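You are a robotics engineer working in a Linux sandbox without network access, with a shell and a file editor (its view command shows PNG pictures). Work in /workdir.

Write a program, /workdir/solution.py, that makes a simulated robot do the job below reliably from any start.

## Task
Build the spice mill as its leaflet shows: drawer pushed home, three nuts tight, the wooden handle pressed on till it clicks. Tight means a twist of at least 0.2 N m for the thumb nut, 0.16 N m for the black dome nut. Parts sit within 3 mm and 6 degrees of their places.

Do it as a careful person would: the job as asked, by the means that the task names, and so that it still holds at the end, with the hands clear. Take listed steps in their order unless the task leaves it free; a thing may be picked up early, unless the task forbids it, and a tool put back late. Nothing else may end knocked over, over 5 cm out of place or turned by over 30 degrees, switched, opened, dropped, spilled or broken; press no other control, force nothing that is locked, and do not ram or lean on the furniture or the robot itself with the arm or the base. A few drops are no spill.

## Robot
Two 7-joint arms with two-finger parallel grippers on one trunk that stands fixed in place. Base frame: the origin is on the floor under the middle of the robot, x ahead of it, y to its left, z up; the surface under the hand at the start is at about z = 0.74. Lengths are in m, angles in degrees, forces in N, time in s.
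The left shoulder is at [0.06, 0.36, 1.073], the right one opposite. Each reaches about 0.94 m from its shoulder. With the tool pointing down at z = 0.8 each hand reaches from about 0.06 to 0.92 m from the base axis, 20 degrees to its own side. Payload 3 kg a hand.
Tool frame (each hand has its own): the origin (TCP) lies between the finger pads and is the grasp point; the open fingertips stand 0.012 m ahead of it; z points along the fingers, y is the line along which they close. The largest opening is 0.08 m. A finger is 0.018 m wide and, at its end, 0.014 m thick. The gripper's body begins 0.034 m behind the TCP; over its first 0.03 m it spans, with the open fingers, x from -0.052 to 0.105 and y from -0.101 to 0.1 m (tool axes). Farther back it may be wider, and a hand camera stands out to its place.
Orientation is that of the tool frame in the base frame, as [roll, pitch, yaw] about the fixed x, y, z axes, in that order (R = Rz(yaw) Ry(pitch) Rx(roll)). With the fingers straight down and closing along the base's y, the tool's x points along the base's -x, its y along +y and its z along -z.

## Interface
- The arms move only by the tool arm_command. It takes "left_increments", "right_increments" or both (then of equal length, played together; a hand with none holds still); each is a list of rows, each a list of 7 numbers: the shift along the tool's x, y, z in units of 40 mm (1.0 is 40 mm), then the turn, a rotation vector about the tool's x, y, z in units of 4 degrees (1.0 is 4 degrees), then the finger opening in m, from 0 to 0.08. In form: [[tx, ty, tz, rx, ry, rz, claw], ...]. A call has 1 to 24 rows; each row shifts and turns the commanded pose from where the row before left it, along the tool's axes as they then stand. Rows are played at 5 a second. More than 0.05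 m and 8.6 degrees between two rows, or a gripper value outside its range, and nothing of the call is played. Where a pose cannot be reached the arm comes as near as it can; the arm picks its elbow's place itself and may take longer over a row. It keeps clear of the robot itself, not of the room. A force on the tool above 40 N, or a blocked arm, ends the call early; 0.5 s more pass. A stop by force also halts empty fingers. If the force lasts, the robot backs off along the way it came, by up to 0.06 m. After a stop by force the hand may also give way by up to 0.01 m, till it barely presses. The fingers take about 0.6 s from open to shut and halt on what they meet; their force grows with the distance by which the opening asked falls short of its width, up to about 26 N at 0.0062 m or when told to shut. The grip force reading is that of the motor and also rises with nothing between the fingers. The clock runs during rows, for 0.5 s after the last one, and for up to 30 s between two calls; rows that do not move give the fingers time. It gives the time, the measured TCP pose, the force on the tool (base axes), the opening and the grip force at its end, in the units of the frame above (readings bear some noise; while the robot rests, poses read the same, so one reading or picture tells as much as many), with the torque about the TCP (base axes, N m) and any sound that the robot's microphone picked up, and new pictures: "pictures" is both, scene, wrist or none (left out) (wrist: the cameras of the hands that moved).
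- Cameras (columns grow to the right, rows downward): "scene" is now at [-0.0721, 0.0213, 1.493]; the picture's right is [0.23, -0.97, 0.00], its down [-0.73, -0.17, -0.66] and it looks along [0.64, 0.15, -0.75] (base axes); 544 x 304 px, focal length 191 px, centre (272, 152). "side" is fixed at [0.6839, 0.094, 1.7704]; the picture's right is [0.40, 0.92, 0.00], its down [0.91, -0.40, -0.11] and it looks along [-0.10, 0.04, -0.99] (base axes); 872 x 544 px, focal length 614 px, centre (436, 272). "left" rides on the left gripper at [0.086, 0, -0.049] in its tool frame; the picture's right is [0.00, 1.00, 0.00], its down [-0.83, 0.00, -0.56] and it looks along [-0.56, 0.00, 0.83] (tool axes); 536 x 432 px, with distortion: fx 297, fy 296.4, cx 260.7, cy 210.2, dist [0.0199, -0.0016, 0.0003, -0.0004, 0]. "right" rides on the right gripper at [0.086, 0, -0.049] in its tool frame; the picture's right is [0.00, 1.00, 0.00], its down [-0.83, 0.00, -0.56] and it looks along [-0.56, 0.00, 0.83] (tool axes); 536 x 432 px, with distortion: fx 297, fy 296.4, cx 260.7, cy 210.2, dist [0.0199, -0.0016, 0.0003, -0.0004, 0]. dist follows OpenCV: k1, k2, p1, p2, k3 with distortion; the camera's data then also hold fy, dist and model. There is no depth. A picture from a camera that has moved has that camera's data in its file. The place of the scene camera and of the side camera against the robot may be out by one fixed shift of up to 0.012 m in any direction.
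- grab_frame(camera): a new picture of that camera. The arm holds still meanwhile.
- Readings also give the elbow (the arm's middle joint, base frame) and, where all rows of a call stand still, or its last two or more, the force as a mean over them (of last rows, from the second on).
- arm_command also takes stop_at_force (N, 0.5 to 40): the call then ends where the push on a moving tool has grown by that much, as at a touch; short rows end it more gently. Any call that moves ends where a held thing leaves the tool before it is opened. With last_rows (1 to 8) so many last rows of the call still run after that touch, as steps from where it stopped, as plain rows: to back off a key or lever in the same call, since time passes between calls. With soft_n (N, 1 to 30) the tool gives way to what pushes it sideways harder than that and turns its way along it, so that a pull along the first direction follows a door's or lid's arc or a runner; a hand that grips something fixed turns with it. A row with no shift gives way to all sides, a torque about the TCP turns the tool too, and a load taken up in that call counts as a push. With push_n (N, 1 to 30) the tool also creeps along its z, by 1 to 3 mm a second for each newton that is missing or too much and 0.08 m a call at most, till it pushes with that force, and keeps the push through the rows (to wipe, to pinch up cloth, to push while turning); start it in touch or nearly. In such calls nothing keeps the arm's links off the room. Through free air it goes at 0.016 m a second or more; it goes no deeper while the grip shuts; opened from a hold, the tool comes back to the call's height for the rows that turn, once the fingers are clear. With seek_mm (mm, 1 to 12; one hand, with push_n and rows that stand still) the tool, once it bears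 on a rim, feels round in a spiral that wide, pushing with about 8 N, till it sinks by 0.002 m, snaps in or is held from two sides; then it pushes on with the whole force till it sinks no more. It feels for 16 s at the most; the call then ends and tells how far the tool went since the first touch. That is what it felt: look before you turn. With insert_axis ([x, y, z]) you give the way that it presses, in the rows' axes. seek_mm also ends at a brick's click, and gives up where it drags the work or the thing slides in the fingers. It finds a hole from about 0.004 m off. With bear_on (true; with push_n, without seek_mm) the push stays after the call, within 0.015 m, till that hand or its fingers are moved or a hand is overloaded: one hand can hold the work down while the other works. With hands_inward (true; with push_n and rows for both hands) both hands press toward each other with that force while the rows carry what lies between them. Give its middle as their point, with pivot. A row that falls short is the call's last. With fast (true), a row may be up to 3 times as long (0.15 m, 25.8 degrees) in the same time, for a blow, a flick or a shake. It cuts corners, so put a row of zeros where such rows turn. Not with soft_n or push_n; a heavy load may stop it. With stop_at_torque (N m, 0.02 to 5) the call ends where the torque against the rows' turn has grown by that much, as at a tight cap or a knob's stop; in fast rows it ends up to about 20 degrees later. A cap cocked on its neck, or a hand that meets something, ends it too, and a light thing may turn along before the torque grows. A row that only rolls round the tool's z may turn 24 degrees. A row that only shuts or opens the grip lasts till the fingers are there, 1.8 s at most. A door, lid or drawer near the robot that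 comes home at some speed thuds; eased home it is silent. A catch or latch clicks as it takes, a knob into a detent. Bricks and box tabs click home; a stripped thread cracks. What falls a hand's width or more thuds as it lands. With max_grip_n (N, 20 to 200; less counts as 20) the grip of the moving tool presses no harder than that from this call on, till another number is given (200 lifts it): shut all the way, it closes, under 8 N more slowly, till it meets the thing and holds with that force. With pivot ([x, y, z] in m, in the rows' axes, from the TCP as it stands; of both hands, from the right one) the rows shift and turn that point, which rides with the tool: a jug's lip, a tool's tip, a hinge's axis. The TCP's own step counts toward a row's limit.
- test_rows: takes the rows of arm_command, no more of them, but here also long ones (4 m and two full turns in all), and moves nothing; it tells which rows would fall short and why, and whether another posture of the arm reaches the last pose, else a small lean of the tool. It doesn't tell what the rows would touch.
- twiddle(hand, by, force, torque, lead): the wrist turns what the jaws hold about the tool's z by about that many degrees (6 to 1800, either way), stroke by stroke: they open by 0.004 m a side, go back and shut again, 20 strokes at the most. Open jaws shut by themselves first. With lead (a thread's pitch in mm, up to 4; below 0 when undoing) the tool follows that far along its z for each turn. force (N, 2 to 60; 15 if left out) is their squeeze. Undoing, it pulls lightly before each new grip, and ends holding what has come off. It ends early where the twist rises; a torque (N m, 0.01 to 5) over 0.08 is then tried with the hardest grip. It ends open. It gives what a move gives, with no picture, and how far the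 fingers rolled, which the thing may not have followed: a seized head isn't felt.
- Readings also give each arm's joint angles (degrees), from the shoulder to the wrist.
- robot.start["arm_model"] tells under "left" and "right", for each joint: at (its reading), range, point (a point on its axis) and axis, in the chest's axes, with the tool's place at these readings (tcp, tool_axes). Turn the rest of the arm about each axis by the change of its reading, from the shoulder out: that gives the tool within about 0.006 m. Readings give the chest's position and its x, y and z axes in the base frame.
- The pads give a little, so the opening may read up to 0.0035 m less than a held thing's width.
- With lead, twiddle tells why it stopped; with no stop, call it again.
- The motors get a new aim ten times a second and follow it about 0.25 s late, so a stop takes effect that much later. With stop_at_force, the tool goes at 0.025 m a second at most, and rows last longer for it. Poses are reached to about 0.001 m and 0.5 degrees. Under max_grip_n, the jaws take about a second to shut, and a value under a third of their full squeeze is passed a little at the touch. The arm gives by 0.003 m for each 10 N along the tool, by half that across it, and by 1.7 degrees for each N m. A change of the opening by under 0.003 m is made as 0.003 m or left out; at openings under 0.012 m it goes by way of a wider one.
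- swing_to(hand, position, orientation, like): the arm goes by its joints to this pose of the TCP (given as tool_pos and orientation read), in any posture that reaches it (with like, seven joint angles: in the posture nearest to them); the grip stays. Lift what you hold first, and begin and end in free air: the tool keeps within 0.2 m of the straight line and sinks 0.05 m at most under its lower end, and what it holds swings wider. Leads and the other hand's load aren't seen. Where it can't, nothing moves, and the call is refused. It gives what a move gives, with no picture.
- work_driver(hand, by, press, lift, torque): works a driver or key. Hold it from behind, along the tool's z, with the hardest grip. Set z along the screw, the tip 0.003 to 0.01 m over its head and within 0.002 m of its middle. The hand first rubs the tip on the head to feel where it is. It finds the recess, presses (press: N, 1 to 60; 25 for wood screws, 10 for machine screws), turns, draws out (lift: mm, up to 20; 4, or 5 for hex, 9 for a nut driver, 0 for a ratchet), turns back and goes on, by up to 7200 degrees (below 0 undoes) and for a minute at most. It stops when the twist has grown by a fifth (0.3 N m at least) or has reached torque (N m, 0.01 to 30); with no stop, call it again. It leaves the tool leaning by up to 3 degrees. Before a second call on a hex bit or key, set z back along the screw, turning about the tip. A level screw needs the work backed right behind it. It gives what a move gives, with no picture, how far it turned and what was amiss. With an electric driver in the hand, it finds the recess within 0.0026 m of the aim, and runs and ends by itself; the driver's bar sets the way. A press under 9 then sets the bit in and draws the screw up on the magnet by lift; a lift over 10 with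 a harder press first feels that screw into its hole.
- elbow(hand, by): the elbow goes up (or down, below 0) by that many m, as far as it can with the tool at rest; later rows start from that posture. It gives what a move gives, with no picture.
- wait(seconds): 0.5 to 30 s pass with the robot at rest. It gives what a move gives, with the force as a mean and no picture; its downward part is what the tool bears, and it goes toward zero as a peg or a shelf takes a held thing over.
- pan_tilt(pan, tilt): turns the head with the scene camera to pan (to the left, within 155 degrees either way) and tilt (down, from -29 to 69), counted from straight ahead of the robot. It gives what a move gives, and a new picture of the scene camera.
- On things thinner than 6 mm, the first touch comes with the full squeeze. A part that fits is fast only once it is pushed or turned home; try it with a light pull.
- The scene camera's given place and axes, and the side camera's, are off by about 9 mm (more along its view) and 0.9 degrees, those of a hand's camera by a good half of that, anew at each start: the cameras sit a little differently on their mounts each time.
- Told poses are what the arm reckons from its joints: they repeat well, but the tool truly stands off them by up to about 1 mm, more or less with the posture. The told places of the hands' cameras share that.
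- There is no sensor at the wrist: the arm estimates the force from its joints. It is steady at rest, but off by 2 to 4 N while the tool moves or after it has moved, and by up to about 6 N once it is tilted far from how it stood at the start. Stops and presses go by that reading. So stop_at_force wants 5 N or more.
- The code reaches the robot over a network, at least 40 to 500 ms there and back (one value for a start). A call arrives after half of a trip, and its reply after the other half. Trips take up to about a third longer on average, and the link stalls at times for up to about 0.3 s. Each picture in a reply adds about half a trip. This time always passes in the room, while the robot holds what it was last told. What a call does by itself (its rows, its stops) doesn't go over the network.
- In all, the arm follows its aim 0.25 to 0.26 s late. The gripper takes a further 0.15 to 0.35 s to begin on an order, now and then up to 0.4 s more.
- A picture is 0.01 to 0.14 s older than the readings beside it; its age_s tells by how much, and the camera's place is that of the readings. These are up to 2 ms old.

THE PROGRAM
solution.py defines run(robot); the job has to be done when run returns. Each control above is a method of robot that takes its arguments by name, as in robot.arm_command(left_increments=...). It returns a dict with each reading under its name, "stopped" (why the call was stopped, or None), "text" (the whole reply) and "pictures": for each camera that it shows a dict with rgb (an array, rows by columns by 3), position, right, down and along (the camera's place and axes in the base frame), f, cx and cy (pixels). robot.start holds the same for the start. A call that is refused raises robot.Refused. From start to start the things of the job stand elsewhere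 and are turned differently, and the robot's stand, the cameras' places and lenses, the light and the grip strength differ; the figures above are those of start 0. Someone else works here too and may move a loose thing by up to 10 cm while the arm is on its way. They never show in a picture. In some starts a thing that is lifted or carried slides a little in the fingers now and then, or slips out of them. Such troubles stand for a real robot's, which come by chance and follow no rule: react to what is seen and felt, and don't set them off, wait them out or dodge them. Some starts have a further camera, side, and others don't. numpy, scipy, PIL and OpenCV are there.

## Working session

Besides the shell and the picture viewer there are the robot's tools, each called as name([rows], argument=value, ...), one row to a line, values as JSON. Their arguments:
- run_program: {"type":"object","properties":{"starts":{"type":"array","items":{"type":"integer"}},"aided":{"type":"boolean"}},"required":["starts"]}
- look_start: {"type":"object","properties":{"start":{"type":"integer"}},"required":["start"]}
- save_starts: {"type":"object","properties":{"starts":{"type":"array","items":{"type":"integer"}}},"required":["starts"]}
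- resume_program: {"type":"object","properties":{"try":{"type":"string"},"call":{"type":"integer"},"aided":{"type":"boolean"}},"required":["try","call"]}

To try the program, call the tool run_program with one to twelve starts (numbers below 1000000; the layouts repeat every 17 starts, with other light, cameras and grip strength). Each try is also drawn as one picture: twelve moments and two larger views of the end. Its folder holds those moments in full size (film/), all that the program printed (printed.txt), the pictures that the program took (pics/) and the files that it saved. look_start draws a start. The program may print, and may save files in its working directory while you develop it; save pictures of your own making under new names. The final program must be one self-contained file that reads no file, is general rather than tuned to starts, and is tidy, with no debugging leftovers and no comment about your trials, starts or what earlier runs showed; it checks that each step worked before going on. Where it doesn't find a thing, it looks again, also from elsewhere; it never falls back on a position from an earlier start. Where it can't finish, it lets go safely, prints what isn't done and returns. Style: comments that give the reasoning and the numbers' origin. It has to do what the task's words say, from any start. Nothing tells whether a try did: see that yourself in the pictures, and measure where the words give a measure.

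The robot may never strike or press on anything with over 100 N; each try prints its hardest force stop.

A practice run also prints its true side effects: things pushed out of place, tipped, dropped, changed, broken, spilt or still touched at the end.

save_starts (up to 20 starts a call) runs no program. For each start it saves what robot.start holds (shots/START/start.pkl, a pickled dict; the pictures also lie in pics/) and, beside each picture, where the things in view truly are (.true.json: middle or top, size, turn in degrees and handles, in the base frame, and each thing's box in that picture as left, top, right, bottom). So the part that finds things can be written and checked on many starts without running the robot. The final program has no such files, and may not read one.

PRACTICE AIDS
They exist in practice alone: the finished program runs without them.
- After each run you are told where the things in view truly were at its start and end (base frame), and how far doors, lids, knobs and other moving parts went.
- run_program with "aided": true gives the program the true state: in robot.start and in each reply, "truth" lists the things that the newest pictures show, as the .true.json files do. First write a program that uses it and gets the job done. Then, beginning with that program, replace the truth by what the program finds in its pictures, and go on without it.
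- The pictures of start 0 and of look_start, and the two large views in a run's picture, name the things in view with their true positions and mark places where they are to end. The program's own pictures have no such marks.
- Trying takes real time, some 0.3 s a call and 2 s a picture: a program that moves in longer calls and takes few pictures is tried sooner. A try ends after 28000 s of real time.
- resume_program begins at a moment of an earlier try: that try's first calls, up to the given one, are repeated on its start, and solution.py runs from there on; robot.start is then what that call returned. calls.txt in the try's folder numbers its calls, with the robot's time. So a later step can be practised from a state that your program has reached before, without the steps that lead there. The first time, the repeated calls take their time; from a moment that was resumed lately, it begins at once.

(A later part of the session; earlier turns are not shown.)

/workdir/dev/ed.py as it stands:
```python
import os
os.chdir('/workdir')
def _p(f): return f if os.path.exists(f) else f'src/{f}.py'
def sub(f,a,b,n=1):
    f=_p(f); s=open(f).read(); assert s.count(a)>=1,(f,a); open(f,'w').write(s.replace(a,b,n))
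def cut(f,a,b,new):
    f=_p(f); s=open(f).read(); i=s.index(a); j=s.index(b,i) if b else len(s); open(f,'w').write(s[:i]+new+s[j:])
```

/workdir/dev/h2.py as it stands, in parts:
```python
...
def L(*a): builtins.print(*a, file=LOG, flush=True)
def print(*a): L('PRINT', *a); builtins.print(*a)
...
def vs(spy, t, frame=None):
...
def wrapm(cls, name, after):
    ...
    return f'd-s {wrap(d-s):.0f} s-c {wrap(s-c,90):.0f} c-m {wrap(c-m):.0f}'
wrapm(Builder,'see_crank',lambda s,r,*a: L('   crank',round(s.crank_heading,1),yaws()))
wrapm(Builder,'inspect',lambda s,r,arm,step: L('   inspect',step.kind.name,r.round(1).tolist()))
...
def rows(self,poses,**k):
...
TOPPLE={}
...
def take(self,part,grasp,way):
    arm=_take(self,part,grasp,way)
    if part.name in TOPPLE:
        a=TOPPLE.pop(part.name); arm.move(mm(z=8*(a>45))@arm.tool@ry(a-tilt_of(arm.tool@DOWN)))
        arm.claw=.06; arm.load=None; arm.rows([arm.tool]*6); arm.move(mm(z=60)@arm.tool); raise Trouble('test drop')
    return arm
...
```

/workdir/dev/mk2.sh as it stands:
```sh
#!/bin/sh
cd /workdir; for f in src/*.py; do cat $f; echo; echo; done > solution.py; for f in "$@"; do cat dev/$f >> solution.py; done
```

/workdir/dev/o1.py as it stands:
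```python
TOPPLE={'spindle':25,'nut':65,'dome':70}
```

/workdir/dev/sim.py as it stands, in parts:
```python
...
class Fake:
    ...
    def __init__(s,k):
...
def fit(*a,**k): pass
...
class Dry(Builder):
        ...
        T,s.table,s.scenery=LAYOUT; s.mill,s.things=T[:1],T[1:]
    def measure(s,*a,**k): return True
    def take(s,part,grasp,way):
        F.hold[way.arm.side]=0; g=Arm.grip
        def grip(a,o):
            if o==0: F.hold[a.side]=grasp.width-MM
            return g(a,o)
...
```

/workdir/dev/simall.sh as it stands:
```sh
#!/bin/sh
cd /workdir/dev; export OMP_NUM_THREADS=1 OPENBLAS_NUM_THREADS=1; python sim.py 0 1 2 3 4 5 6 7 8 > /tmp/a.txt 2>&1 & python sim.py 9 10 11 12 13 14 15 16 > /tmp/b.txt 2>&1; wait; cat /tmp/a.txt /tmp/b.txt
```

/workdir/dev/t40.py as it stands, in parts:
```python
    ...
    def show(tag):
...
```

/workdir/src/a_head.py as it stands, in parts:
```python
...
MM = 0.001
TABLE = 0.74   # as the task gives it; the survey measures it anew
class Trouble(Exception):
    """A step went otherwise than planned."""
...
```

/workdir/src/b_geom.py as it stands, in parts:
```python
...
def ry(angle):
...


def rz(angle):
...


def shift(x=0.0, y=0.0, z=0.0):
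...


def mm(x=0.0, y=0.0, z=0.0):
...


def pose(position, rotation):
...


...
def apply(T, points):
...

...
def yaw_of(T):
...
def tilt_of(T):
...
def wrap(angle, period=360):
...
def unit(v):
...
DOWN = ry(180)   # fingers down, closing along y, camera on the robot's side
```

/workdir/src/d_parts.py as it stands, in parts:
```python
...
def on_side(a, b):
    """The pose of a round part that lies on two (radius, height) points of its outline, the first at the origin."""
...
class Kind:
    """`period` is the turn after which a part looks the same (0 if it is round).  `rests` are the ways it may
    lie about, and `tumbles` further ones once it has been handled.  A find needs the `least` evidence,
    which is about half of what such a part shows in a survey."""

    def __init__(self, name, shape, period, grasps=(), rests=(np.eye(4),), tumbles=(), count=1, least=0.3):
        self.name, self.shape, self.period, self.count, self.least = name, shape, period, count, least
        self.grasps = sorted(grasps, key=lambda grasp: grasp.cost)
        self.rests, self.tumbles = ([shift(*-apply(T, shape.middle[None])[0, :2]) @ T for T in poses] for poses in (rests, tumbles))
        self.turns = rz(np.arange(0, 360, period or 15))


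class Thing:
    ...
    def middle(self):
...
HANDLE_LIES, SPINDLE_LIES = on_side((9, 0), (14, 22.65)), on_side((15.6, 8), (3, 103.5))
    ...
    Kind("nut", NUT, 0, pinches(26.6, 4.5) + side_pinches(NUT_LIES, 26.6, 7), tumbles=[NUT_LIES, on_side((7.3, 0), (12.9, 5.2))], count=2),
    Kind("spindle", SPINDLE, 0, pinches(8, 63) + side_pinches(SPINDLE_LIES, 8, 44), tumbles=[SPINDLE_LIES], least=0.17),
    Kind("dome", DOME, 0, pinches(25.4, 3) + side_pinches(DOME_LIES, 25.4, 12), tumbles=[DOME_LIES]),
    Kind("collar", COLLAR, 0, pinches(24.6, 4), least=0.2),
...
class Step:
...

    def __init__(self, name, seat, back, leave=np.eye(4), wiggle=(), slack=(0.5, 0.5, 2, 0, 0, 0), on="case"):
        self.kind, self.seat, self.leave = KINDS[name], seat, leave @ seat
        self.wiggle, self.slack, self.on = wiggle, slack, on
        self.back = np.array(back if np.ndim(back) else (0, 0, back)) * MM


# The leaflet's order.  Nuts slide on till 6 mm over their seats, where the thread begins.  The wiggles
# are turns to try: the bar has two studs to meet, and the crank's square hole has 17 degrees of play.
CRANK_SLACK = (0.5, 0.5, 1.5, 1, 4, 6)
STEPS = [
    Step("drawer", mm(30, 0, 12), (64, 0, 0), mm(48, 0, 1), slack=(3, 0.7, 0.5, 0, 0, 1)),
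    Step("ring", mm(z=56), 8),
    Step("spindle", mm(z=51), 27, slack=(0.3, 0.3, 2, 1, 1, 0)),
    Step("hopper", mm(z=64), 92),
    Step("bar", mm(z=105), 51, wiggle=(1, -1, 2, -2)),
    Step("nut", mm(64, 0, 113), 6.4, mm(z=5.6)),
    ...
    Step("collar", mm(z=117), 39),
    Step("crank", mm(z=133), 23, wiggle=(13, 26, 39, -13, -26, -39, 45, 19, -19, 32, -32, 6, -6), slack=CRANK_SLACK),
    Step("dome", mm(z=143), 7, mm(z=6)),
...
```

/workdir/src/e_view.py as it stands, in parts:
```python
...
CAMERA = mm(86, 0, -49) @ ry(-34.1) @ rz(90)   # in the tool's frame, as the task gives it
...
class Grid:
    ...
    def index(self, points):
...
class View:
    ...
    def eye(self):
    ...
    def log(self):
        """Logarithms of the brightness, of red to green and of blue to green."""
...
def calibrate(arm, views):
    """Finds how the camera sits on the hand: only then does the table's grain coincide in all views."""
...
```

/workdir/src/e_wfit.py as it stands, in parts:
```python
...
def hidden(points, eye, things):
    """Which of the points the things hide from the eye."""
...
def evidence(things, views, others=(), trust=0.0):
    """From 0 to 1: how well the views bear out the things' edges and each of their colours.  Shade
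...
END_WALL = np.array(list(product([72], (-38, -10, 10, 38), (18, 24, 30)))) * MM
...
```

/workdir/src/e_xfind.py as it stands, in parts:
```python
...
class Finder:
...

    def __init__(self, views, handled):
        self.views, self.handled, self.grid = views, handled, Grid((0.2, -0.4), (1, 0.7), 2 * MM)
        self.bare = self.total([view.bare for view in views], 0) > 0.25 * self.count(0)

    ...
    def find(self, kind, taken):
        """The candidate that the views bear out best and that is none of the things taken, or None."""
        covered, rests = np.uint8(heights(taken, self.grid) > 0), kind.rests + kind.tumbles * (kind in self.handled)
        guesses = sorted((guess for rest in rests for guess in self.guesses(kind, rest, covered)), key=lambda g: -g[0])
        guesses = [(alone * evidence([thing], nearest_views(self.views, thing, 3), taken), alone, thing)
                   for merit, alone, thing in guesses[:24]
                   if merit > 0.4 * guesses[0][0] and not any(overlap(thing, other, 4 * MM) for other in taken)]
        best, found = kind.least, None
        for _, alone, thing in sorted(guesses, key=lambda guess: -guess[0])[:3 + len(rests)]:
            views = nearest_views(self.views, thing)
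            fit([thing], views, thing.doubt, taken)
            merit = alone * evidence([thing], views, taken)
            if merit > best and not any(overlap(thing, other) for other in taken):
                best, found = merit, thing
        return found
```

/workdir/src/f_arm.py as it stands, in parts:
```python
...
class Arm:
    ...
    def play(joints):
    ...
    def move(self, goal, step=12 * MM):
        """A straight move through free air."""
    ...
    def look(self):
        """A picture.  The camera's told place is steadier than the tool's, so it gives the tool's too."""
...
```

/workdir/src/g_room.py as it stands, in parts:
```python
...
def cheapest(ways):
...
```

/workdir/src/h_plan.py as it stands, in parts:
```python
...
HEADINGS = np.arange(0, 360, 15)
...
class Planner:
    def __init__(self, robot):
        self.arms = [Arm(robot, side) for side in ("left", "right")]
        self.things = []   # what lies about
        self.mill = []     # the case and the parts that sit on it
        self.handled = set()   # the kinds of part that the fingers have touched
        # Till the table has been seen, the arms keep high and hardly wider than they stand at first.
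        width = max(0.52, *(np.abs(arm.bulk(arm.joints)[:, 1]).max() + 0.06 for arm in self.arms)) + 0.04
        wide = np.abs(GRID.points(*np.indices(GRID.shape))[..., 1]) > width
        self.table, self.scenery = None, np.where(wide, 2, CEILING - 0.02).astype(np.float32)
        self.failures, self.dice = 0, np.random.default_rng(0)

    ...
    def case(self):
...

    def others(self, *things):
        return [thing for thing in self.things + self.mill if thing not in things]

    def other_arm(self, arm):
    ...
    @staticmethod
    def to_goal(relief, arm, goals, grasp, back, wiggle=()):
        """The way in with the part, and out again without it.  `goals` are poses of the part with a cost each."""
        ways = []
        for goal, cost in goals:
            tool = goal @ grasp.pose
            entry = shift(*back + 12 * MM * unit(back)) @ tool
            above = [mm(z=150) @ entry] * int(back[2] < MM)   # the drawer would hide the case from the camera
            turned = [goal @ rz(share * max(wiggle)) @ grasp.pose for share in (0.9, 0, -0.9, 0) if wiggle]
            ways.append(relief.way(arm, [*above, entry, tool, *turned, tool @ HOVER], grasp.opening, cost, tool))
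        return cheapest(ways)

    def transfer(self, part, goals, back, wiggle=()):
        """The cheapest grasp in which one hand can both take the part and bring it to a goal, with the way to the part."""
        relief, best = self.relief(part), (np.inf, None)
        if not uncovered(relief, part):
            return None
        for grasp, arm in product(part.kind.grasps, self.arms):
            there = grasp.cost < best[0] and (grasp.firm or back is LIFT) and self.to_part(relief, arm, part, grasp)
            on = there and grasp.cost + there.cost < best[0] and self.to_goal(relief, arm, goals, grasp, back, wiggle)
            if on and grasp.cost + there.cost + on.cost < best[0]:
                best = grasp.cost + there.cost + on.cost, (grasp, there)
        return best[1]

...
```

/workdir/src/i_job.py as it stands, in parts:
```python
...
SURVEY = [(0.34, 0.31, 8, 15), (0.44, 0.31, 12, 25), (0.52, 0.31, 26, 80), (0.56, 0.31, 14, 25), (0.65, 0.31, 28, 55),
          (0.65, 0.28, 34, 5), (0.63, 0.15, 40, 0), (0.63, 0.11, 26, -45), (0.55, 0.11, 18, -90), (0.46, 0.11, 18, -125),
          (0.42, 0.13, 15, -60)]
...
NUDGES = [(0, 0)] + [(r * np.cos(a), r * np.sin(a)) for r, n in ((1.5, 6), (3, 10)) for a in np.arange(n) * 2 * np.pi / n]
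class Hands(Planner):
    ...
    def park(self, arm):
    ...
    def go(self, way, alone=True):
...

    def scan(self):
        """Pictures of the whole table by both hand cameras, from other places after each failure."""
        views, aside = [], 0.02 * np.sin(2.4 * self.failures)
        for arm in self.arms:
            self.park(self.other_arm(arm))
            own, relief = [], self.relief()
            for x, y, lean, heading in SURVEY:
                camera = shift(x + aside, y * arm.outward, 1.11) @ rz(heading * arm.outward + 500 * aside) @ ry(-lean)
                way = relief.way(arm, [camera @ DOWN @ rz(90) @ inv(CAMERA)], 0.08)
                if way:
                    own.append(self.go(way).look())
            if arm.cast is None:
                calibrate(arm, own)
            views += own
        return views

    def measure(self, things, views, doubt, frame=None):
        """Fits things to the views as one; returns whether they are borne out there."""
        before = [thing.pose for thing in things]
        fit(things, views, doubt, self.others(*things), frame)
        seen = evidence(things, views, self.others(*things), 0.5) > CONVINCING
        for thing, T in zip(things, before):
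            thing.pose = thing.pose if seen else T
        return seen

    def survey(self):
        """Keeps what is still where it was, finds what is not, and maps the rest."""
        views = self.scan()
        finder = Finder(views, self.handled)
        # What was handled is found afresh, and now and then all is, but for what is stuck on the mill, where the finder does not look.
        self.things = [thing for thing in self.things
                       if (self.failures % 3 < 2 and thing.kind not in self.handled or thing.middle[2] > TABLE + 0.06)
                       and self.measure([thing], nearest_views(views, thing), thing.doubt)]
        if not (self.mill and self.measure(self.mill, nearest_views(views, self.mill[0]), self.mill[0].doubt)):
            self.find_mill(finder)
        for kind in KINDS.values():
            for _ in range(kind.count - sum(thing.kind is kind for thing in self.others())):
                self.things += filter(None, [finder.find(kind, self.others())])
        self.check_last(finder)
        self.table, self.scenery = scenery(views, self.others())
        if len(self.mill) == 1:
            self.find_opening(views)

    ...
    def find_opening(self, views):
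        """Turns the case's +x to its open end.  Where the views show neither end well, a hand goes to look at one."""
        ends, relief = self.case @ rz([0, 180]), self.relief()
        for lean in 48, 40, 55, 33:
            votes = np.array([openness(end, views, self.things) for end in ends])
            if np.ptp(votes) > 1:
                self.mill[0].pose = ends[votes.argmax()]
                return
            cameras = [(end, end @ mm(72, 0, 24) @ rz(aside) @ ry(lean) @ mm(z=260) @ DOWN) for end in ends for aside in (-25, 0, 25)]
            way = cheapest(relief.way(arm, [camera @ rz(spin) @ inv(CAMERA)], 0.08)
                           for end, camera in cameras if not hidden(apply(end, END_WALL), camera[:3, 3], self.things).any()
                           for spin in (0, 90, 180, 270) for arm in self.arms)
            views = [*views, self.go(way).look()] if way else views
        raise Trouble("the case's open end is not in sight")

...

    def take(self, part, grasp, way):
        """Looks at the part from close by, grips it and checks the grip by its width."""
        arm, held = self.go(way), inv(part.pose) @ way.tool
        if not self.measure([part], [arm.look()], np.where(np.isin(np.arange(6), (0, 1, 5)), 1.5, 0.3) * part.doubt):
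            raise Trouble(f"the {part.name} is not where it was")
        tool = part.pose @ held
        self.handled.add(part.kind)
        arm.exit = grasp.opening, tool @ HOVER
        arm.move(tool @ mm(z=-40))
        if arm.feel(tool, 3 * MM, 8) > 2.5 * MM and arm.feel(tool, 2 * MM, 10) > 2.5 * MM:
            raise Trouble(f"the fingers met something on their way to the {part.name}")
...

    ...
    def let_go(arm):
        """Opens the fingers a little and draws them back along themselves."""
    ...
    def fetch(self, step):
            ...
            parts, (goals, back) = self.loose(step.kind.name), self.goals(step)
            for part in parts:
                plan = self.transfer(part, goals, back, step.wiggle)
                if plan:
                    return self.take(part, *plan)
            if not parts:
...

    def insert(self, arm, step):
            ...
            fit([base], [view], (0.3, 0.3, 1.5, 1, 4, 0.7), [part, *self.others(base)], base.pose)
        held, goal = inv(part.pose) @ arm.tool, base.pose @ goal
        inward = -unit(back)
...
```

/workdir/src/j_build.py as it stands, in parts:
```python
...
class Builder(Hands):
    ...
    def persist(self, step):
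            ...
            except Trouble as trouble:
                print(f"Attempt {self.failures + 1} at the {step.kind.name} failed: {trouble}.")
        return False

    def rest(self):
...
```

View /workdir/pics/w1.png

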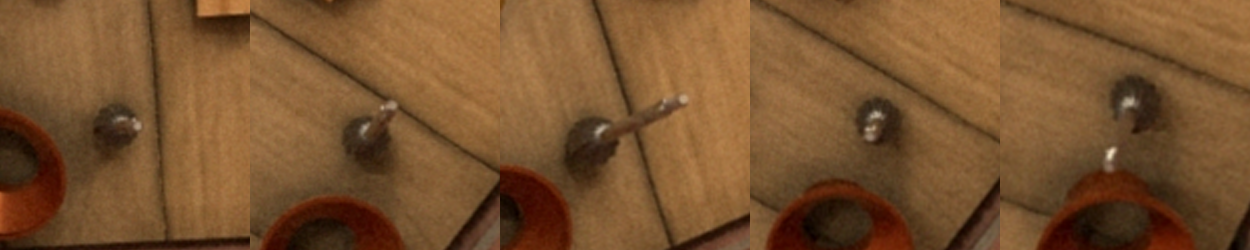

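```bash
cd /workdir/dev && cat > e1.py <<'EOF'
exec(open('/workdir/dev/ed.py').read())
sub('d_parts','''tumbles=[SPINDLE_LIES], least=0.17),''','''
         tumbles=[SPINDLE_LIES, on_side((4, 0), (15.6, 5.7))], least=0.17),''')
sub('d_parts','''SPINDLE_LIES, 8, 44), \n''','''SPINDLE_LIES, 8, 44),\n''')
sub('e_xfind','''    def __init__(self, views, handled):
        self.views, self.handled, self.grid = views, handled, Grid''','''    def __init__(self, views, rests):
        self.views, self.rests, self.grid = views, rests, Grid''')
sub('e_xfind','''kind.rests + kind.tumbles * (kind in self.handled)''','''self.rests(kind)''')
sub('h_plan','''    def others(self, *things):''','''    def rests(self, kind):
        return kind.rests + kind.tumbles * (kind in self.handled)

    def others(self, *things):''')
sub('i_job','''Finder(views, self.handled)''','''Finder(views, self.rests)''')
cut('i_job','    def scan(self)','    def measure(self','''    def glance(self, tools):
        """The view, in a list, from whichever of these poses a hand gets to most easily; no view if it gets to none."""
        relief = self.relief()
        way = cheapest(relief.way(arm, [tool], 0.08) for tool in tools for arm in self.arms)
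        return [self.go(way).look()] if way else []

    def scan(self):
        """Pictures of the whole table by both hand cameras, from other places after each failure."""
        views, aside = [], 0.02 * np.sin(2.4 * self.failures)
        for arm in self.arms:
            self.park(self.other_arm(arm))
            own, relief = [], self.relief()
            for x, y, lean, heading in SURVEY:
                camera = shift(x + aside, y * arm.outward, 1.11) @ rz(heading * arm.outward + 500 * aside) @ ry(-lean)
                way = relief.way(arm, [camera @ DOWN @ rz(90) @ inv(CAMERA)], 0.08)
                if way:
                    own.append(self.go(way).look())
            if arm.cast is None:
                calibrate(arm, own)
            views += own
        return views

''')
sub('i_job','''        ends, relief = self.case @ rz([0, 180]), self.relief()
''','''        ends = self.case @ rz([0, 180])
''')
cut('i_job','            way = cheapest(relief.way(arm, [camera @ rz(spin)','        raise Trouble("the case\'s open','''            views = views + self.glance(camera @ rz(spin) @ inv(CAMERA) for end, camera in cameras for spin in (0, 90, 180, 270)
                                        if not hidden(apply(end, END_WALL), camera[:3, 3], self.things).any())
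''')
sub('i_job','''    def take(self, part, grasp, way):''','''    def examine(self, part):
        """Close looks from three sides tell in which of several ways a part lies."""
        views, rests, others = [], self.rests(part.kind), self.others(part)
        for headings in HEADINGS.reshape(3, -1)[:, 2:6]:
            views += self.glance(shift(*part.middle) @ rz(heading) @ ry(lean) @ DOWN @ mm(z=-100) for heading in headings for lean in (0, 30, 50))
        place = min((part.pose @ inv(rest) for rest in rests), key=tilt_of)
        # From afar, the heading of a small part that lies on its side does not show.
        guesses = [Thing(part.kind, shift(*place[:2, 3], TABLE) @ rz(yaw_of(place) + turn) @ rest) for rest in rests
                   for turn in range(0, 360, 30 if part.shape.radius < 0.03 and tilt_of(rest) else 360)]
        for guess in guesses:
            fit([guess], views, 1.3 * guess.doubt, others)
        part.pose = max(part, *guesses, key=lambda guess: evidence([guess], views, others, 0.5)).pose
        if not self.measure([part], views, part.doubt):
            raise Trouble(f"the {part.name} is not where it was")

    def take(self, part, grasp, way):''')
sub('i_job','''            for part in parts:
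                plan =''','''            for part in parts:
                if len(self.rests(part.kind)) > 1 and part.middle[2] < TABLE + 0.06:
                    self.examine(part)
                plan =''')
sub('dev/sim.py',"    def measure(s,*a,**k): return True","    def measure(s,*a,**k): return True\n    def examine(s,part):\n        global evidence\n        T=part.pose; evidence=lambda *a:0; g=s.glance; n=[]; s.glance=lambda t:n.extend(g(t)) or []; super().examine(part); part.pose=T; del s.glance\n        if len(n)<3: F.log.append(f'exam {part.name} {len(n)}')")
sub('dev/h2.py',"wrapm(Builder,'see_crank'","wrapm(Builder,'examine',lambda s,r,p: L(f'  #{SPY.n} examined {p.name}',vs(SPY,p),f'heading {yaw_of(p.pose@ry(-45)):.0f}'))\nwrapm(Builder,'see_crank'")
EOF
python e1.py; cat > emb.py <<'EOF'
# emb.py RUN STEP -> o_state.py (for resume_program)
import sys,glob,pickle,zlib,base64
d=glob.glob(f'/workdir/runs/{sys.argv[1]}*')[0]; b=open(f'{d}/state{sys.argv[2]}.pkl','rb').read(); n=pickle.loads(b)['n']
open('/workdir/dev/o_state.py','w').write(f"import zlib,base64\nSTATE=pickle.loads(zlib.decompress(base64.b64decode({base64.b64encode(zlib.compress(b))!r})))\nN0={n}\n")
print('resume at',n); print(*open(d+'/calls.txt').read().split('\n')[n-3:n+3],sep='\n')
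EOF
python emb.py 038_start5 9; cat > o2.py <<'EOF'
STEPS_END=10
def tr(arm,tag):
    R=SPY.grab_frame(camera=arm.side); t={x['name']:x for x in R['truth']}; c,s,m=t['red crank'],t['mill spindle'],t['mill case']
    hub=np.array(c['centre'])-(rz(c['yaw'])@ry(c['tilt']))[:3,:3]@[.0395,0,.011]
    L(tag,'spindle',((np.array(s['centre'])-m['centre'])*1e3).round(1).tolist(),s['yaw'],s['tilt'],'hub',((hub-m['centre'])*1e3).round(1).tolist(),c['yaw'],c['tilt'],'s-c',round(wrap(s['yaw']-c['yaw'],90),1),'F',arm.reading[arm.side+'_contact_force'])
_feel=Arm.feel
def feel(self,*a,**k):
    r=_feel(self,*a,**k)
    if self.load: tr(self,f'   felt {r*1e3:.1f}')
    return r
Arm.feel=feel
_persist=Builder.persist
ATTEMPTS=1
Builder.persist=lambda s,step: STEPS.index(step)<STEPS_END and _persist(s,step)
Builder.examine=lambda s,p:None
Builder.rest=lambda s:None
EOF
./mk2.sh h2.py o_state.py o2.py; python - <<'EOF'
import json,glob
print(json.load(open(glob.glob('/workdir/shots/5/**/*left*.true.json',recursive=True)[0]))[:2] if 0 else '')
print(open(glob.glob('/workdir/shots/5/**/*left*.true.json',recursive=True)[0]).read()[:500])
EOF
```

```text
resume at 418
416 1053.4 s arm_command
417 1055.6 s arm_command
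418 1055.8 s grab_frame
419 1062.5 s swing_to
420 1066.4 s swing_to
421 1067.3 s arm_command

{"time_s": 0.0, "things": [{"name": "mill case", "centre": [0.51, -0.015, 0.802], "size": [0.156, 0.11, 0.125], "yaw": 1.0, "tilt": 0, "foot_top_z": [0.74, 0.865], "box": [-19, 55, 2, 99]}, {"name": "mill drawer", "centre": [0.415, 0.21, 0.758], "size": [0.129, 0.056, 0.036], "yaw": -95.0, "tilt": 0, "foot_top_z": [0.74, 0.776]}, {"name": "grinding ring", "centre": [0.662, 0.349, 0.751], "size": [0.046, 0.046, 0.022], "yaw": -114.0, "tilt": 0, "foot_top_z": [0.74, 0.762], "box": [233, 138, 266, 
```

resume_program(try="038_start5", call=418, aided=true)

```text
start 5: the program ran to its end; ended at 1219 s after 135 calls; force stops 0; side effects: none; picture: runs/039_start5/film.png
truly, at the start (base frame, m): mill case middle [0.51, -0.015, 0.802], turned 1.0 degrees; mill drawer middle [0.415, 0.21, 0.758], turned -95.0 degrees; grinding ring middle [0.662, 0.349, 0.751], turned -114.0 degrees; mill spindle middle [0.556, 0.363, 0.792], turned -174.0 degrees; copper hopper middle [0.693, 0.129, 0.76], turned -175.0 degrees; bridge bar middle [0.626, -0.149, 0.758], turned -91.0 degrees; nylon washer middle [0.741, -0.121, 0.756], turned -91.0 degrees; steel collar middle [0.642, 0.22, 0.748], turned -61.0 degrees; red crank middle [0.724, -0.074, 0.751], turned -149.0 degrees; thumb nut middle [0.411, 0.472, 0.747], turned -54.0 degrees; thumb nut middle [0.764, 0.282, 0.747], turned 68.0 degrees; black dome nut middle [0.531, 0.206, 0.751], turned 154.0 degrees; wooden crank handle middle [0.642, 0.044, 0.753], turned 69.0 degrees; mill parts rest middle [0.681, -0.15, 0.747], turned -91.0 degrees; brass post middle [0.5, -0.319, 0.787], turned -90.0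 degrees; spindle holder middle [0.505, 0.35, 0.749], turned -90.0 degrees
truly, at the end (base frame, m): mill case middle [0.463, -0.043, 0.802], turned -60.0 degrees; mill drawer middle [0.478, -0.07, 0.77], turned -60.0 degrees; grinding ring middle [0.463, -0.044, 0.807], turned -155.0 degrees; mill spindle middle [0.463, -0.044, 0.843], turned 68.0 degrees; copper hopper middle [0.463, -0.044, 0.824], turned 110.0 degrees; bridge bar middle [0.463, -0.044, 0.849], turned -59.0 degrees; nylon washer middle [0.462, -0.044, 0.855], turned -60.0 degrees; steel collar middle [0.462, -0.044, 0.865], turned -88.0 degrees; red crank middle [0.496, -0.063, 0.883], turned -29.0 degrees; thumb nut middle [0.431, 0.011, 0.86], turned 139.0 degrees; thumb nut middle [0.495, -0.098, 0.86], turned 46.0 degrees; black dome nut middle [0.531, 0.206, 0.751], turned 154.0 degrees; wooden crank handle middle [0.642, 0.044, 0.753], turned 69.0 degrees; mill parts rest middle [0.681, -0.15, 0.747], turned -91.0 degrees; brass post middle [0.5, -0.319, 0.787], turned -90.0 degrees; brass post middle [0.5, -0.363, 0.787], turned -90.0 degrees
Not done: dome, handle 553 calls, t=1218, cpu 11
```

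```bash
cd /workdir && grep -v "feel short" runs/039_start5/log.txt | cut -c1-175
```

```text
== #418 t=1056 crank
   #422 measure crankx1 1v edge 0.71 col 0.90 ok err [0.9, 1.0, 0.0] yaw 0.1 tilt 0/0
  #426 took crank right lean 15 width 23.6 cost 0.4
   #430 measure casex10 1v edge 0.67 col 0.67 ok err [-0.5, 1.3, -0.5] yaw 0.5 tilt 0/0
   #430 in hand [1.0, 0.2, 0.5] [-0.3, -3.8, 0.2] ev 0.66 err [-0.3, 0.4, -0.6] yaw 0.3 tilt 4/4
   felt 9.0 spindle [0.0, 0.0, 41.0] 71.0 1 hub [-0.2, 0.7, 79.0] -30.0 0 s-c 11.0 F [1.2, 0.9, -0.1]
   felt 9.1 spindle [0.0, 0.0, 41.0] 71.0 1 hub [0.0, 0.9, 79.0] -16.0 0 s-c -3.0 F [0.2, -1.0, -1.2]
   felt 10.1 spindle [0.0, 0.0, 41.0] 71.0 1 hub [-0.4, 1.8, 80.0] -4.0 0 s-c -15.0 F [-0.7, -1.9, 1.1]
   felt 10.0 spindle [0.0, 0.0, 41.0] 71.0 1 hub [0.1, 1.1, 80.0] 10.0 0 s-c -29.0 F [-2.4, -2.1, 1.4]
   felt 9.9 spindle [0.0, 0.0, 41.0] 72.0 1 hub [0.6, 1.4, 80.0] -42.0 0 s-c 24.0 F [-1.8, -1.0, 0.2]
   felt 9.7 spindle [0.0, 0.0, 41.0] 72.0 1 hub [-0.1, 1.7, 80.0] -56.0 0 s-c 38.0 F [0.3, -0.6, 0.5]
   felt 9.2 spindle [0.0, 0.0, 41.0] 72.0 1 hub [-0.8, 1.6, 79.0] -68.0 0 s-c -40.0 F [-1.4, -1.8, 0.7]
   felt 10.0 spindle [0.0, 0.0, 41.0] 72.0 1 hub [-0.2, 0.8, 80.0] 15.0 0 s-c -33.0 F [1.0, -2.5, 0.8]
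   felt 9.5 spindle [0.0, 0.0, 41.0] 72.0 1 hub [-0.1, 0.9, 80.7] -10.0 1 s-c -8.0 F [1.1, -2.2, 0.4]
   felt 9.9 spindle [0.0, 0.0, 41.0] 72.0 1 hub [-0.4, 1.4, 80.0] -48.0 0 s-c 30.0 F [0.1, -2.0, 0.3]
   felt 10.0 spindle [0.0, 1.0, 41.0] 72.0 1 hub [-0.5, 1.6, 80.0] 2.0 0 s-c -20.0 F [1.1, -0.3, 0.1]
   felt 10.1 spindle [0.0, 0.0, 41.0] 71.0 1 hub [-0.1, 1.5, 80.0] -61.0 0 s-c 42.0 F [0.0, -1.8, 0.3]
   felt 9.4 spindle [0.0, 1.0, 41.0] 72.0 1 hub [-0.1, 2.1, 79.0] -24.0 0 s-c 6.0 F [1.0, -2.2, 1.0]
   felt 9.4 spindle [0.0, 1.0, 41.0] 72.0 1 hub [-0.4, 1.7, 79.0] -35.0 0 s-c 17.0 F [0.7, -0.3, 1.6]
   felt 9.5 spindle [0.0, 1.0, 41.0] 72.0 1 hub [-0.4, 1.8, 80.7] -30.0 1 s-c 12.0 F [0.1, -0.6, -1.1]
   felt 9.9 spindle [0.0, 0.0, 41.0] 73.0 1 hub [0.5, 0.1, 80.0] -29.0 0 s-c 12.0 F [-0.6, -0.1, 0.5]
   felt 9.9 spindle [0.0, 0.0, 41.0] 76.0 1 hub [0.5, 1.1, 80.0] -29.0 0 s-c 15.0 F [-2.4, -2.1, 1.9]
   felt 9.9 spindle [0.0, 0.0, 41.0] 75.0 1 hub [0.8, 1.7, 80.0] -30.0 0 s-c 15.0 F [-2.7, -3.8, 1.3]
   felt 9.9 spindle [0.0, 1.0, 41.0] 73.0 1 hub [-0.5, 2.1, 80.0] -29.0 0 s-c 12.0 F [-1.5, -4.5, -0.3]
   felt 9.3 spindle [0.0, 0.0, 41.0] 71.0 1 hub [-0.7, 1.2, 79.7] -29.0 1 s-c 10.0 F [0.7, -0.4, 0.3]
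   felt 6.9 spindle [0.0, -1.0, 41.0] 69.0 0 hub [-1.2, -0.3, 77.0] -30.0 0 s-c 9.0 F [0.5, -1.9, -1.3]
   felt 9.7 spindle [0.0, -1.0, 41.0] 69.0 1 hub [0.5, -1.9, 80.0] -29.0 0 s-c 8.0 F [-3.4, -0.4, 0.1]
   felt 9.8 spindle [0.0, 0.0, 41.0] 69.0 1 hub [0.5, 0.1, 79.0] -29.0 0 s-c 8.0 F [-1.1, -0.1, -0.7]
   felt 9.9 spindle [0.0, 0.0, 41.0] 71.0 1 hub [0.5, 0.1, 79.0] -29.0 0 s-c 10.0 F [-4.8, -2.8, 3.4]
   felt 12.9 spindle [0.0, 0.0, 41.0] 70.0 1 hub [0.8, 0.7, 83.0] -30.0 0 s-c 10.0 F [-1.3, -2.0, -0.1]
   felt 12.7 spindle [0.0, 0.0, 41.0] 68.0 1 hub [0.8, 1.7, 82.0] -30.0 0 s-c 8.0 F [-2.5, -4.8, 1.5]
   felt 14.9 spindle [0.0, 0.0, 41.0] 68.0 1 hub [-1.7, 2.2, 85.7] -29.0 1 s-c 7.0 F [2.0, -2.1, -1.1]
   felt 9.2 spindle [-1.0, 0.0, 41.0] 68.0 1 hub [-1.5, 1.1, 79.0] -29.0 0 s-c 7.0 F [1.3, -1.4, -0.5]
   felt 8.5 spindle [-1.0, 0.0, 41.0] 68.0 2 hub [-2.2, 0.7, 79.0] -30.0 0 s-c 8.0 F [0.8, -1.8, 0.6]
   felt 1.5 spindle [-1.0, -1.0, 41.0] 68.0 2 hub [-2.5, -0.9, 71.0] -29.0 0 s-c 7.0 F [1.8, 0.2, 1.3]
   #552 measure casex11 1v edge 0.65 col 0.69 ok err [-0.5, 0.6, -1.2] yaw 0.3 tilt 0/0
   #552 measure crankx1 1v edge 0.77 col 0.85 ok err [0.1, 1.0, -1.1] yaw -0.2 tilt 0/1
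   inspect crank [-0.1, -1.0, -0.9]
   #553 measure casex11 1v edge 0.68 col 0.67 ok err [-0.5, 0.7, -1.1] yaw 0.3 tilt 0/0
   #553 measure crankx1 1v edge 0.81 col 0.85 ok err [-0.1, 1.1, -1.7] yaw -0.2 tilt 1/1
   crank 30.5 d-s 86 s-c 7 c-m 31
PRINT Not done: dome, handle 553 calls, t=1218, cpu 11
```

```bash
cd /workdir/dev && cat > e1.py <<'EOF'
exec(open('/workdir/dev/ed.py').read())
cut('i_job','''        held, goal = inv(part.pose) @ arm.tool, base.pose @ goal''',None,'''        held, part.pose = inv(part.pose) @ arm.tool, base.pose @ goal
        arm.exit = arm.grasp.opening, shift(*back + 6 * MM * unit(back)) @ part.pose @ held
        self.feel_in(arm, step, part.pose, held, back)
        self.mill.append(part)
        self.let_go(arm)

    def feel_in(self, arm, step, goal, held, back):
        """Presses the part toward its goal; where it meets a rim, tries again a little to one side or turned."""
        outward, sideways = unit(back), self.case[:3, 1]

        def aim(angle, gap):
            return shift(*MM * nudge @ [np.cross(sideways, outward), sideways] + gap * outward) @ goal @ rz(angle) @ held

        def swivel(end, gap):
            if end != angle:
                arm.rows([arm.tool, *aim(np.linspace(angle, end, 2 + int(abs(end - angle) / 4)), gap)])
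            return end

        def press():
            arm.feel(aim(angle, -1.5 * MM))
            return (arm.tool - aim(angle, 0))[:3, 3] @ outward

        tries, angle, gap, least = [(np.zeros(2), step.sweeps[0])], 0, norm(back) + 2 * MM, np.inf
        while tries:
            nudge, (first, last) = tries.pop(0)
            arm.move(aim(angle, gap + 3 * MM), 8 * MM)
            angle = swivel(first, gap + 3 * MM)
            gap = press()
            if first != last and 3 * MM < gap < norm(back) - 5 * MM:
                angle = swivel(last, gap - 1.5 * MM)   # which makes the arm bear on it with 5 N
                gap = press()
            if gap < 3 * MM:
                swivel(0 if first != last else angle, 0.5 * MM)
                return
            arm.move(shift(*3 * MM * outward) @ arm.tool, 4 * MM)
            if gap < least - 4 * MM:   # it has met a deeper rim, and the search begins anew from here
                least, tries = gap, list(product(nudge + NUDGES, step.sweeps))[1:]
        raise Trouble(f"the {step.kind.name} does not go on")
''')
s=open('src/i_job.py').read().replace('step.wiggle','step.swivel'); open('src/i_job.py','w').write(s)
sub('h_plan','''back, wiggle=()):
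        """The way in''','''back, swivel=0):
        """The way in''')
sub('h_plan','''rz(share * max(wiggle)) @ grasp.pose for share in (0.9, 0, -0.9, 0) if wiggle]''','''rz(share * swivel) @ grasp.pose for share in (1, 0, -1, 0) if swivel]''')
sub('h_plan','back, wiggle=()):','back, swivel=0):')
sub('h_plan','grasp, back, wiggle)','grasp, back, swivel)')
sub('d_parts','''leave=np.eye(4), wiggle=(), slack''','''leave=np.eye(4), sweeps=((0, 0),), slack''')
sub('d_parts','''self.wiggle, self.slack, self.on = wiggle, slack, on''','''self.sweeps, self.swivel, self.slack, self.on = sweeps, np.abs(sweeps).max(), slack, on''')
sub('d_parts','''where the thread begins.  The wiggles
# are turns to try: the bar has two studs to meet, and the crank's square hole has 17 degrees of play.''','''where the thread begins.  A sweep is the
# turn in which a part is set on and that to which it is then swivelled: the bar has two studs to meet, and
# the crank's square hole, with 15 degrees of play, must drop over the square somewhere within 77 degrees.''')
sub('d_parts','wiggle=(1, -1, 2, -2)','sweeps=((0, 0), (1.3, 1.3), (-1.3, -1.3))')
sub('d_parts','wiggle=(13, 26, 39, -13, -26, -39, 45, 19, -19, 32, -32, 6, -6)','sweeps=((-39, 38),)')
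sub('dev/sim.py','step.wiggle','step.swivel')
EOF
python e1.py; grep -n wiggle ../src/*; ./mk2.sh h2.py o_state.py o2.py
```

```text
(no output)
```

resume_program(try="038_start5", call=418, aided=true)

```text
start 5: the program ran to its end; ended at 1106 s after 24 calls; force stops 0; side effects: none; picture: runs/040_start5/film.png
truly, at the start (base frame, m): mill case middle [0.51, -0.015, 0.802], turned 1.0 degrees; mill drawer middle [0.415, 0.21, 0.758], turned -95.0 degrees; grinding ring middle [0.662, 0.349, 0.751], turned -114.0 degrees; mill spindle middle [0.556, 0.363, 0.792], turned -174.0 degrees; copper hopper middle [0.693, 0.129, 0.76], turned -175.0 degrees; bridge bar middle [0.626, -0.149, 0.758], turned -91.0 degrees; nylon washer middle [0.741, -0.121, 0.756], turned -91.0 degrees; steel collar middle [0.642, 0.22, 0.748], turned -61.0 degrees; red crank middle [0.724, -0.074, 0.751], turned -149.0 degrees; thumb nut middle [0.411, 0.472, 0.747], turned -54.0 degrees; thumb nut middle [0.764, 0.282, 0.747], turned 68.0 degrees; black dome nut middle [0.531, 0.206, 0.751], turned 154.0 degrees; wooden crank handle middle [0.642, 0.044, 0.753], turned 69.0 degrees; mill parts rest middle [0.681, -0.15, 0.747], turned -91.0 degrees; brass post middle [0.5, -0.319, 0.787], turned -90.0 degrees; spindle holder middle [0.505, 0.35, 0.749], turned -90.0 degrees
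truly, at the end (base frame, m): mill case middle [0.463, -0.044, 0.802], turned -60.0 degrees; mill drawer middle [0.478, -0.07, 0.77], turned -60.0 degrees; grinding ring middle [0.463, -0.044, 0.807], turned -155.0 degrees; mill spindle middle [0.463, -0.044, 0.843], turned 66.0 degrees; copper hopper middle [0.463, -0.044, 0.824], turned 110.0 degrees; bridge bar middle [0.462, -0.044, 0.849], turned -59.0 degrees; nylon washer middle [0.463, -0.044, 0.855], turned -61.0 degrees; steel collar middle [0.463, -0.044, 0.865], turned -89.0 degrees; red crank middle [0.497, -0.062, 0.882], turned -27.0 degrees; thumb nut middle [0.431, 0.011, 0.86], turned 139.0 degrees; thumb nut middle [0.495, -0.098, 0.86], turned 46.0 degrees; black dome nut middle [0.531, 0.206, 0.751], turned 154.0 degrees; wooden crank handle middle [0.642, 0.044, 0.753], turned 69.0 degrees; mill parts rest middle [0.681, -0.15, 0.747], turned -91.0 degrees; brass post middle [0.5, -0.319, 0.787], turned -90.0 degrees; brass post middle [0.5, -0.363, 0.787], turned -90.0 degrees
Not done: dome, handle 442 calls, t=1105, cpu 8
```

```bash
cd /workdir && grep -v "feel short" runs/040_start5/log.txt | cut -c1-175
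```

```text
== #418 t=1056 crank
   #423 measure crankx1 1v edge 0.82 col 0.92 ok err [0.8, 1.2, 0.0] yaw 0.1 tilt 0/0
  #427 took crank right lean 0 width 23.6 cost 0.6
   #430 measure casex10 1v edge 0.66 col 0.61 ok err [-0.4, 1.5, -0.7] yaw 0.5 tilt 0/0
   #430 in hand [0.3, 0.2, 1.0] [-0.3, 0.4, -0.2] ev 0.59 err [0.3, 1.2, -1.0] yaw 0.4 tilt 0/0
   felt 8.5 spindle [0.0, 0.0, 41.0] 71.0 0 hub [-0.9, 0.8, 79.7] -68.0 1 s-c -41.0 F [1.2, -0.3, 1.0]
   felt 3.4 spindle [0.0, 0.0, 41.0] 91.0 1 hub [-1.2, 0.8, 73.7] 9.0 1 s-c -8.0 F [-0.8, -5.1, 0.1]
   #441 measure casex11 1v edge 0.53 col 0.66 ok err [-0.5, 0.9, -1.2] yaw 0.3 tilt 0/0
   #441 measure crankx1 1v edge 0.90 col 0.90 ok err [0.4, 0.6, -0.4] yaw 0.3 tilt 4/5
   inspect crank [-0.3, -1.0, 1.4]
   #442 measure casex11 1v edge 0.71 col 0.72 ok err [-0.6, 0.9, -1.2] yaw 0.3 tilt 0/0
   #442 measure crankx1 1v edge 0.89 col 0.89 ok err [0.3, 0.6, -0.1] yaw 0.3 tilt 4/5
   crank 33.0 d-s 88 s-c 3 c-m 33
PRINT Not done: dome, handle 442 calls, t=1105, cpu 8
```

```bash
cd /workdir/dev; ./simall.sh
```

```text
0 OK 88s h0.29 case [0.58 0.08] -80 -> [0.6  0.12] -135; via1; ASIDE crank [0.44 0.11]; az60; az-0
1 OK 68s h0.27 case [0.51 0.05] -165 -> [0.48 0.05] 30; ASIDE drawer [0.4  0.21]; via1; via1; az30; ASIDE handle [0.67 0.  ]; az0
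2 OK 17s h0.27 via1; via1; edge; az15; az-0
3 OK 39s h0.26 ASIDE drawer [0.32 0.07]; ASIDE crank [0.4  0.03]; az30; az0
4 OK 16s h0.29 ASIDE drawer [0.34 0.13]; az60; az-0
5 OK 73s h0.26 case [ 0.51 -0.02] 1 -> [ 0.47 -0.04] -60; exam nut 1; via2; az30; az-0
6 OK 81s h0.26 case [0.55 0.09] 6 -> [0.47 0.12] 60; ASIDE drawer [ 0.39 -0.12]; via1; via1; edge; az-30; edge; az0
7 OK 79s h0.32 case [0.73 0.12] -13 -> [0.69 0.14] -120; exam washer 1; az-45; via1; az-0
8 OK 76s h0.28 case [0.6  0.12] -86 -> [0.57 0.09] -150; via1; exam nut 1; az-90; ASIDE handle [0.39 0.09]; via1; az-0
9 OK 102s h0.29 case [0.62 0.1 ] -115 -> [0.54 0.11] -90; ASIDE crank [0.35 0.03]; az30; ASIDE handle [ 0.41 -0.04]; az0
10 OK 93s h0.28 case [0.58 0.18] -96 -> [0.57 0.18] -105; ASIDE crank [0.44 0.06]; az30; az-0
11 OK 67s h0.28 case [0.55 0.23] 20 -> [0.48 0.23] 15; exam nut 1; az45; edge; az0
12 OK 21s h0.36 ASIDE drawer [0.34 0.02]; az-0; az-0; via1
13 OK 18s h0.27 ASIDE drawer [0.61 0.07]; edge; az-45; az-0
14 OK 60s h0.42 case [0.63 0.18] 0 -> [0.59 0.2 ] -60; ASIDE drawer [0.38 0.13]; via1; exam nut 1; edge; az-30; az-0
15 OK 22s h0.26 ASIDE crank [0.62 0.14]; !no nut is in sight.; edge; via1; az45; az0
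16 OK 60s h0.26 case [0.63 0.22] 96 -> [0.6  0.29] -105; ASIDE crank [ 0.44 -0.03]; !no nut is in sight.; az30; az-0
```

```bash
cd /workdir/dev && cat > e1.py <<'EOF'
exec(open('/workdir/dev/ed.py').read())
sub('h_plan','''        self.handled = set()   # the kinds of part that the fingers have touched
''','''        self.touched, self.upset = None, set()   # the kind of part last touched, and those that may have tumbled
''')
sub('h_plan','kind in self.handled','kind in self.upset')
sub('i_job','thing.kind not in self.handled','thing.kind not in self.upset')
sub('i_job','# What was handled is found afresh','# What may have tumbled is found afresh')
sub('i_job','self.handled.add(part.kind)','self.touched = part.kind')
sub('i_job','if len(self.rests(part.kind)) > 1 and part','if len({round(tilt_of(rest)) for rest in self.rests(part.kind)}) > 1 and part')
sub('j_build','''failed: {trouble}.")
''','''failed: {trouble}.")
                self.upset |= {step.kind, self.touched}
''')
sub('d_parts','once it has been handled','after a mishap')
sub('dev/h2.py','''a=TOPPLE.pop(part.name); arm.move(mm(z=8*(a>45))@arm.tool@ry(a-tilt_of(arm.tool@DOWN)))''','''a,z=TOPPLE.pop(part.name); arm.move(mm(z=z)@arm.tool); a and arm.move(arm.tool@ry(a-tilt_of(arm.tool@DOWN)))''')
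EOF
python e1.py; grep -n handled ../src/*; echo "TOPPLE={'spindle':(25,0),'nut':(80,25),'dome':(70,8),'hopper':(0,70)}" > o1.py; ./mk2.sh h2.py o1.py; OMP_NUM_THREADS=1 python sim.py 15
```

```text
15 OK 23s h0.26 ASIDE crank [0.62 0.14]; !no nut is in sight.; edge; via1; via1; az45; az0
```

run_program(starts=[1,6], aided=true)

```text
start 1: the program ran to its end; ended at 385 s after 187 calls; force stops 0; side effects: none; picture: runs/041_start1/film.png
truly, at the start (base frame, m): mill case middle [0.512, 0.049, 0.802], turned -165.0 degrees; mill drawer middle [0.701, 0.131, 0.758], turned -12.0 degrees; grinding ring middle [0.57, 0.183, 0.751], turned 152.0 degrees; mill spindle middle [0.566, 0.425, 0.792], turned 45.0 degrees; copper hopper middle [0.663, 0.462, 0.76], turned -14.0 degrees; bridge bar middle [0.597, -0.13, 0.758], turned -85.0 degrees; nylon washer middle [0.709, -0.09, 0.756], turned -85.0 degrees; steel collar middle [0.345, 0.35, 0.748], turned -6.0 degrees; red crank middle [0.492, -0.097, 0.751], turned 114.0 degrees; thumb nut middle [0.616, 0.342, 0.747], turned 131.0 degrees; thumb nut middle [0.809, 0.394, 0.747], turned -124.0 degrees; black dome nut middle [0.598, 0.262, 0.751], turned 100.0 degrees; wooden crank handle middle [0.776, 0.009, 0.753], turned -95.0 degrees; spindle holder middle [0.505, 0.35, 0.749], turned -90.0 degrees; brass post middle [0.5, -0.319, 0.787], turned -90.0 degrees; mill parts rest middle [0.652, -0.125, 0.747], turned -85.0 degrees
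truly, at the end (base frame, m): mill case middle [0.477, 0.043, 0.802], turned 30.0 degrees; mill drawer middle [0.507, 0.061, 0.77], turned 30.0 degrees; grinding ring middle [0.478, 0.043, 0.807], turned -103.0 degrees; mill spindle middle [0.559, 0.417, 0.789], turned 46.0 degrees; copper hopper middle [0.663, 0.462, 0.76], turned -14.0 degrees; bridge bar middle [0.597, -0.13, 0.758], turned -85.0 degrees; nylon washer middle [0.709, -0.09, 0.756], turned -85.0 degrees; steel collar middle [0.345, 0.35, 0.748], turned -6.0 degrees; red crank middle [0.492, -0.097, 0.751], turned 114.0 degrees; thumb nut middle [0.616, 0.342, 0.747], turned 131.0 degrees; thumb nut middle [0.809, 0.394, 0.747], turned -124.0 degrees; black dome nut middle [0.598, 0.262, 0.751], turned 100.0 degrees; wooden crank handle middle [0.776, 0.009, 0.753], turned -95.0 degrees; spindle holder middle [0.505, 0.35, 0.749], turned -90.0 degrees; brass post middle [0.5, -0.363, 0.787], turned -90.0 degrees; brass post middle [0.5, -0.319, 0.787], turned -90.0 degrees
Attempt 1 at the ring failed: the left arm fell short of its aim: stopped in row 4 (left hand): the held thing left the tool; the commanded pose is now the measured one.
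Attempt 2 at the ring failed: the ring slipped out of the fingers.
Attempt 1 at the spindle failed: test drop.
Attempt 2 at the spindle failed: the left arm finds no clear way.
Attempt 3 at the spindle failed: the left arm finds no clear way.
Attempt 4 at the spindle failed: the left arm finds no clear way.
The left arm stays where it is: the left arm finds no clear way.
Not done: spindle, hopper, bar, nut, nut, washer, collar, crank, dome, handle 187 calls, t=385, cpu 159

start 6: the program ran to its end; ended at 708 s after 378 calls; force stops 0; side effects: ml nut0 is still touched; picture: runs/041_start6/film.png
truly, at the start (base frame, m): mill case middle [0.551, 0.094, 0.802], turned 6.0 degrees; mill drawer middle [0.762, 0.077, 0.758], turned -84.0 degrees; grinding ring middle [0.361, 0.152, 0.751], turned -131.0 degrees; mill spindle middle [0.7, 0.439, 0.792], turned -148.0 degrees; copper hopper middle [0.743, 0.253, 0.76], turned 13.0 degrees; bridge bar middle [0.553, -0.17, 0.758], turned -69.0 degrees; nylon washer middle [0.649, -0.101, 0.756], turned -69.0 degrees; steel collar middle [0.381, 0.301, 0.748], turned 57.0 degrees; red crank middle [0.495, -0.018, 0.751], turned 160.0 degrees; thumb nut middle [0.774, 0.429, 0.747], turned 71.0 degrees; thumb nut middle [0.499, 0.465, 0.747], turned 136.0 degrees; black dome nut middle [0.64, 0.394, 0.751], turned 90.0 degrees; wooden crank handle middle [0.637, 0.226, 0.753], turned 49.0 degrees; spindle holder middle [0.505, 0.35, 0.749], turned -90.0 degrees; mill parts rest middle [0.604, -0.15, 0.747], turned -69.0 degrees; brass post middle [0.5, -0.319, 0.787], turned -90.0 degrees
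truly, at the end (base frame, m): mill case middle [0.463, 0.116, 0.802], turned 60.0 degrees; mill drawer middle [0.48, 0.146, 0.77], turned 60.0 degrees; grinding ring middle [0.462, 0.116, 0.807], turned -85.0 degrees; mill spindle middle [0.463, 0.116, 0.843], turned 47.0 degrees; copper hopper middle [0.462, 0.115, 0.824], turned -84.0 degrees; bridge bar middle [0.463, 0.115, 0.849], turned -120.0 degrees; nylon washer middle [0.649, -0.101, 0.756], turned -69.0 degrees; steel collar middle [0.381, 0.301, 0.748], turned 57.0 degrees; red crank middle [0.495, -0.018, 0.751], turned 160.0 degrees; thumb nut middle [0.773, 0.42, 0.794], turned 73.0 degrees; thumb nut middle [0.499, 0.465, 0.747], turned 136.0 degrees; black dome nut middle [0.64, 0.394, 0.751], turned 90.0 degrees; wooden crank handle middle [0.637, 0.226, 0.753], turned 49.0 degrees; spindle holder middle [0.505, 0.35, 0.749], turned -90.0 degrees; spice mill leaflet middle [0.929, 0.13, 0.873], turned -90.0 degrees; brass post middle [0.5, -0.363, 0.787], turned -90.0 degrees
Attempt 1 at the spindle failed: the left arm fell short of its aim: stopped in row 6 (left hand): the arm was blocked; the commanded pose is now the measured one.
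Attempt 2 at the spindle failed: the spindle is not where it was.
Attempt 1 at the hopper failed: test drop.
Attempt 1 at the nut failed: the left arm fell short of its aim: stopped in row 8 (left hand): the arm was blocked; the commanded pose is now the measured one.
Attempt 2 at the nut failed: the left arm finds no clear way.
Attempt 3 at the nut failed: the left arm finds no clear way.
Attempt 4 at the nut failed: the left arm finds no clear way.
The left arm stays where it is: the left arm finds no clear way.
Not done: nut, nut, washer, collar, crank, dome, handle 378 calls, t=708, cpu 201
```

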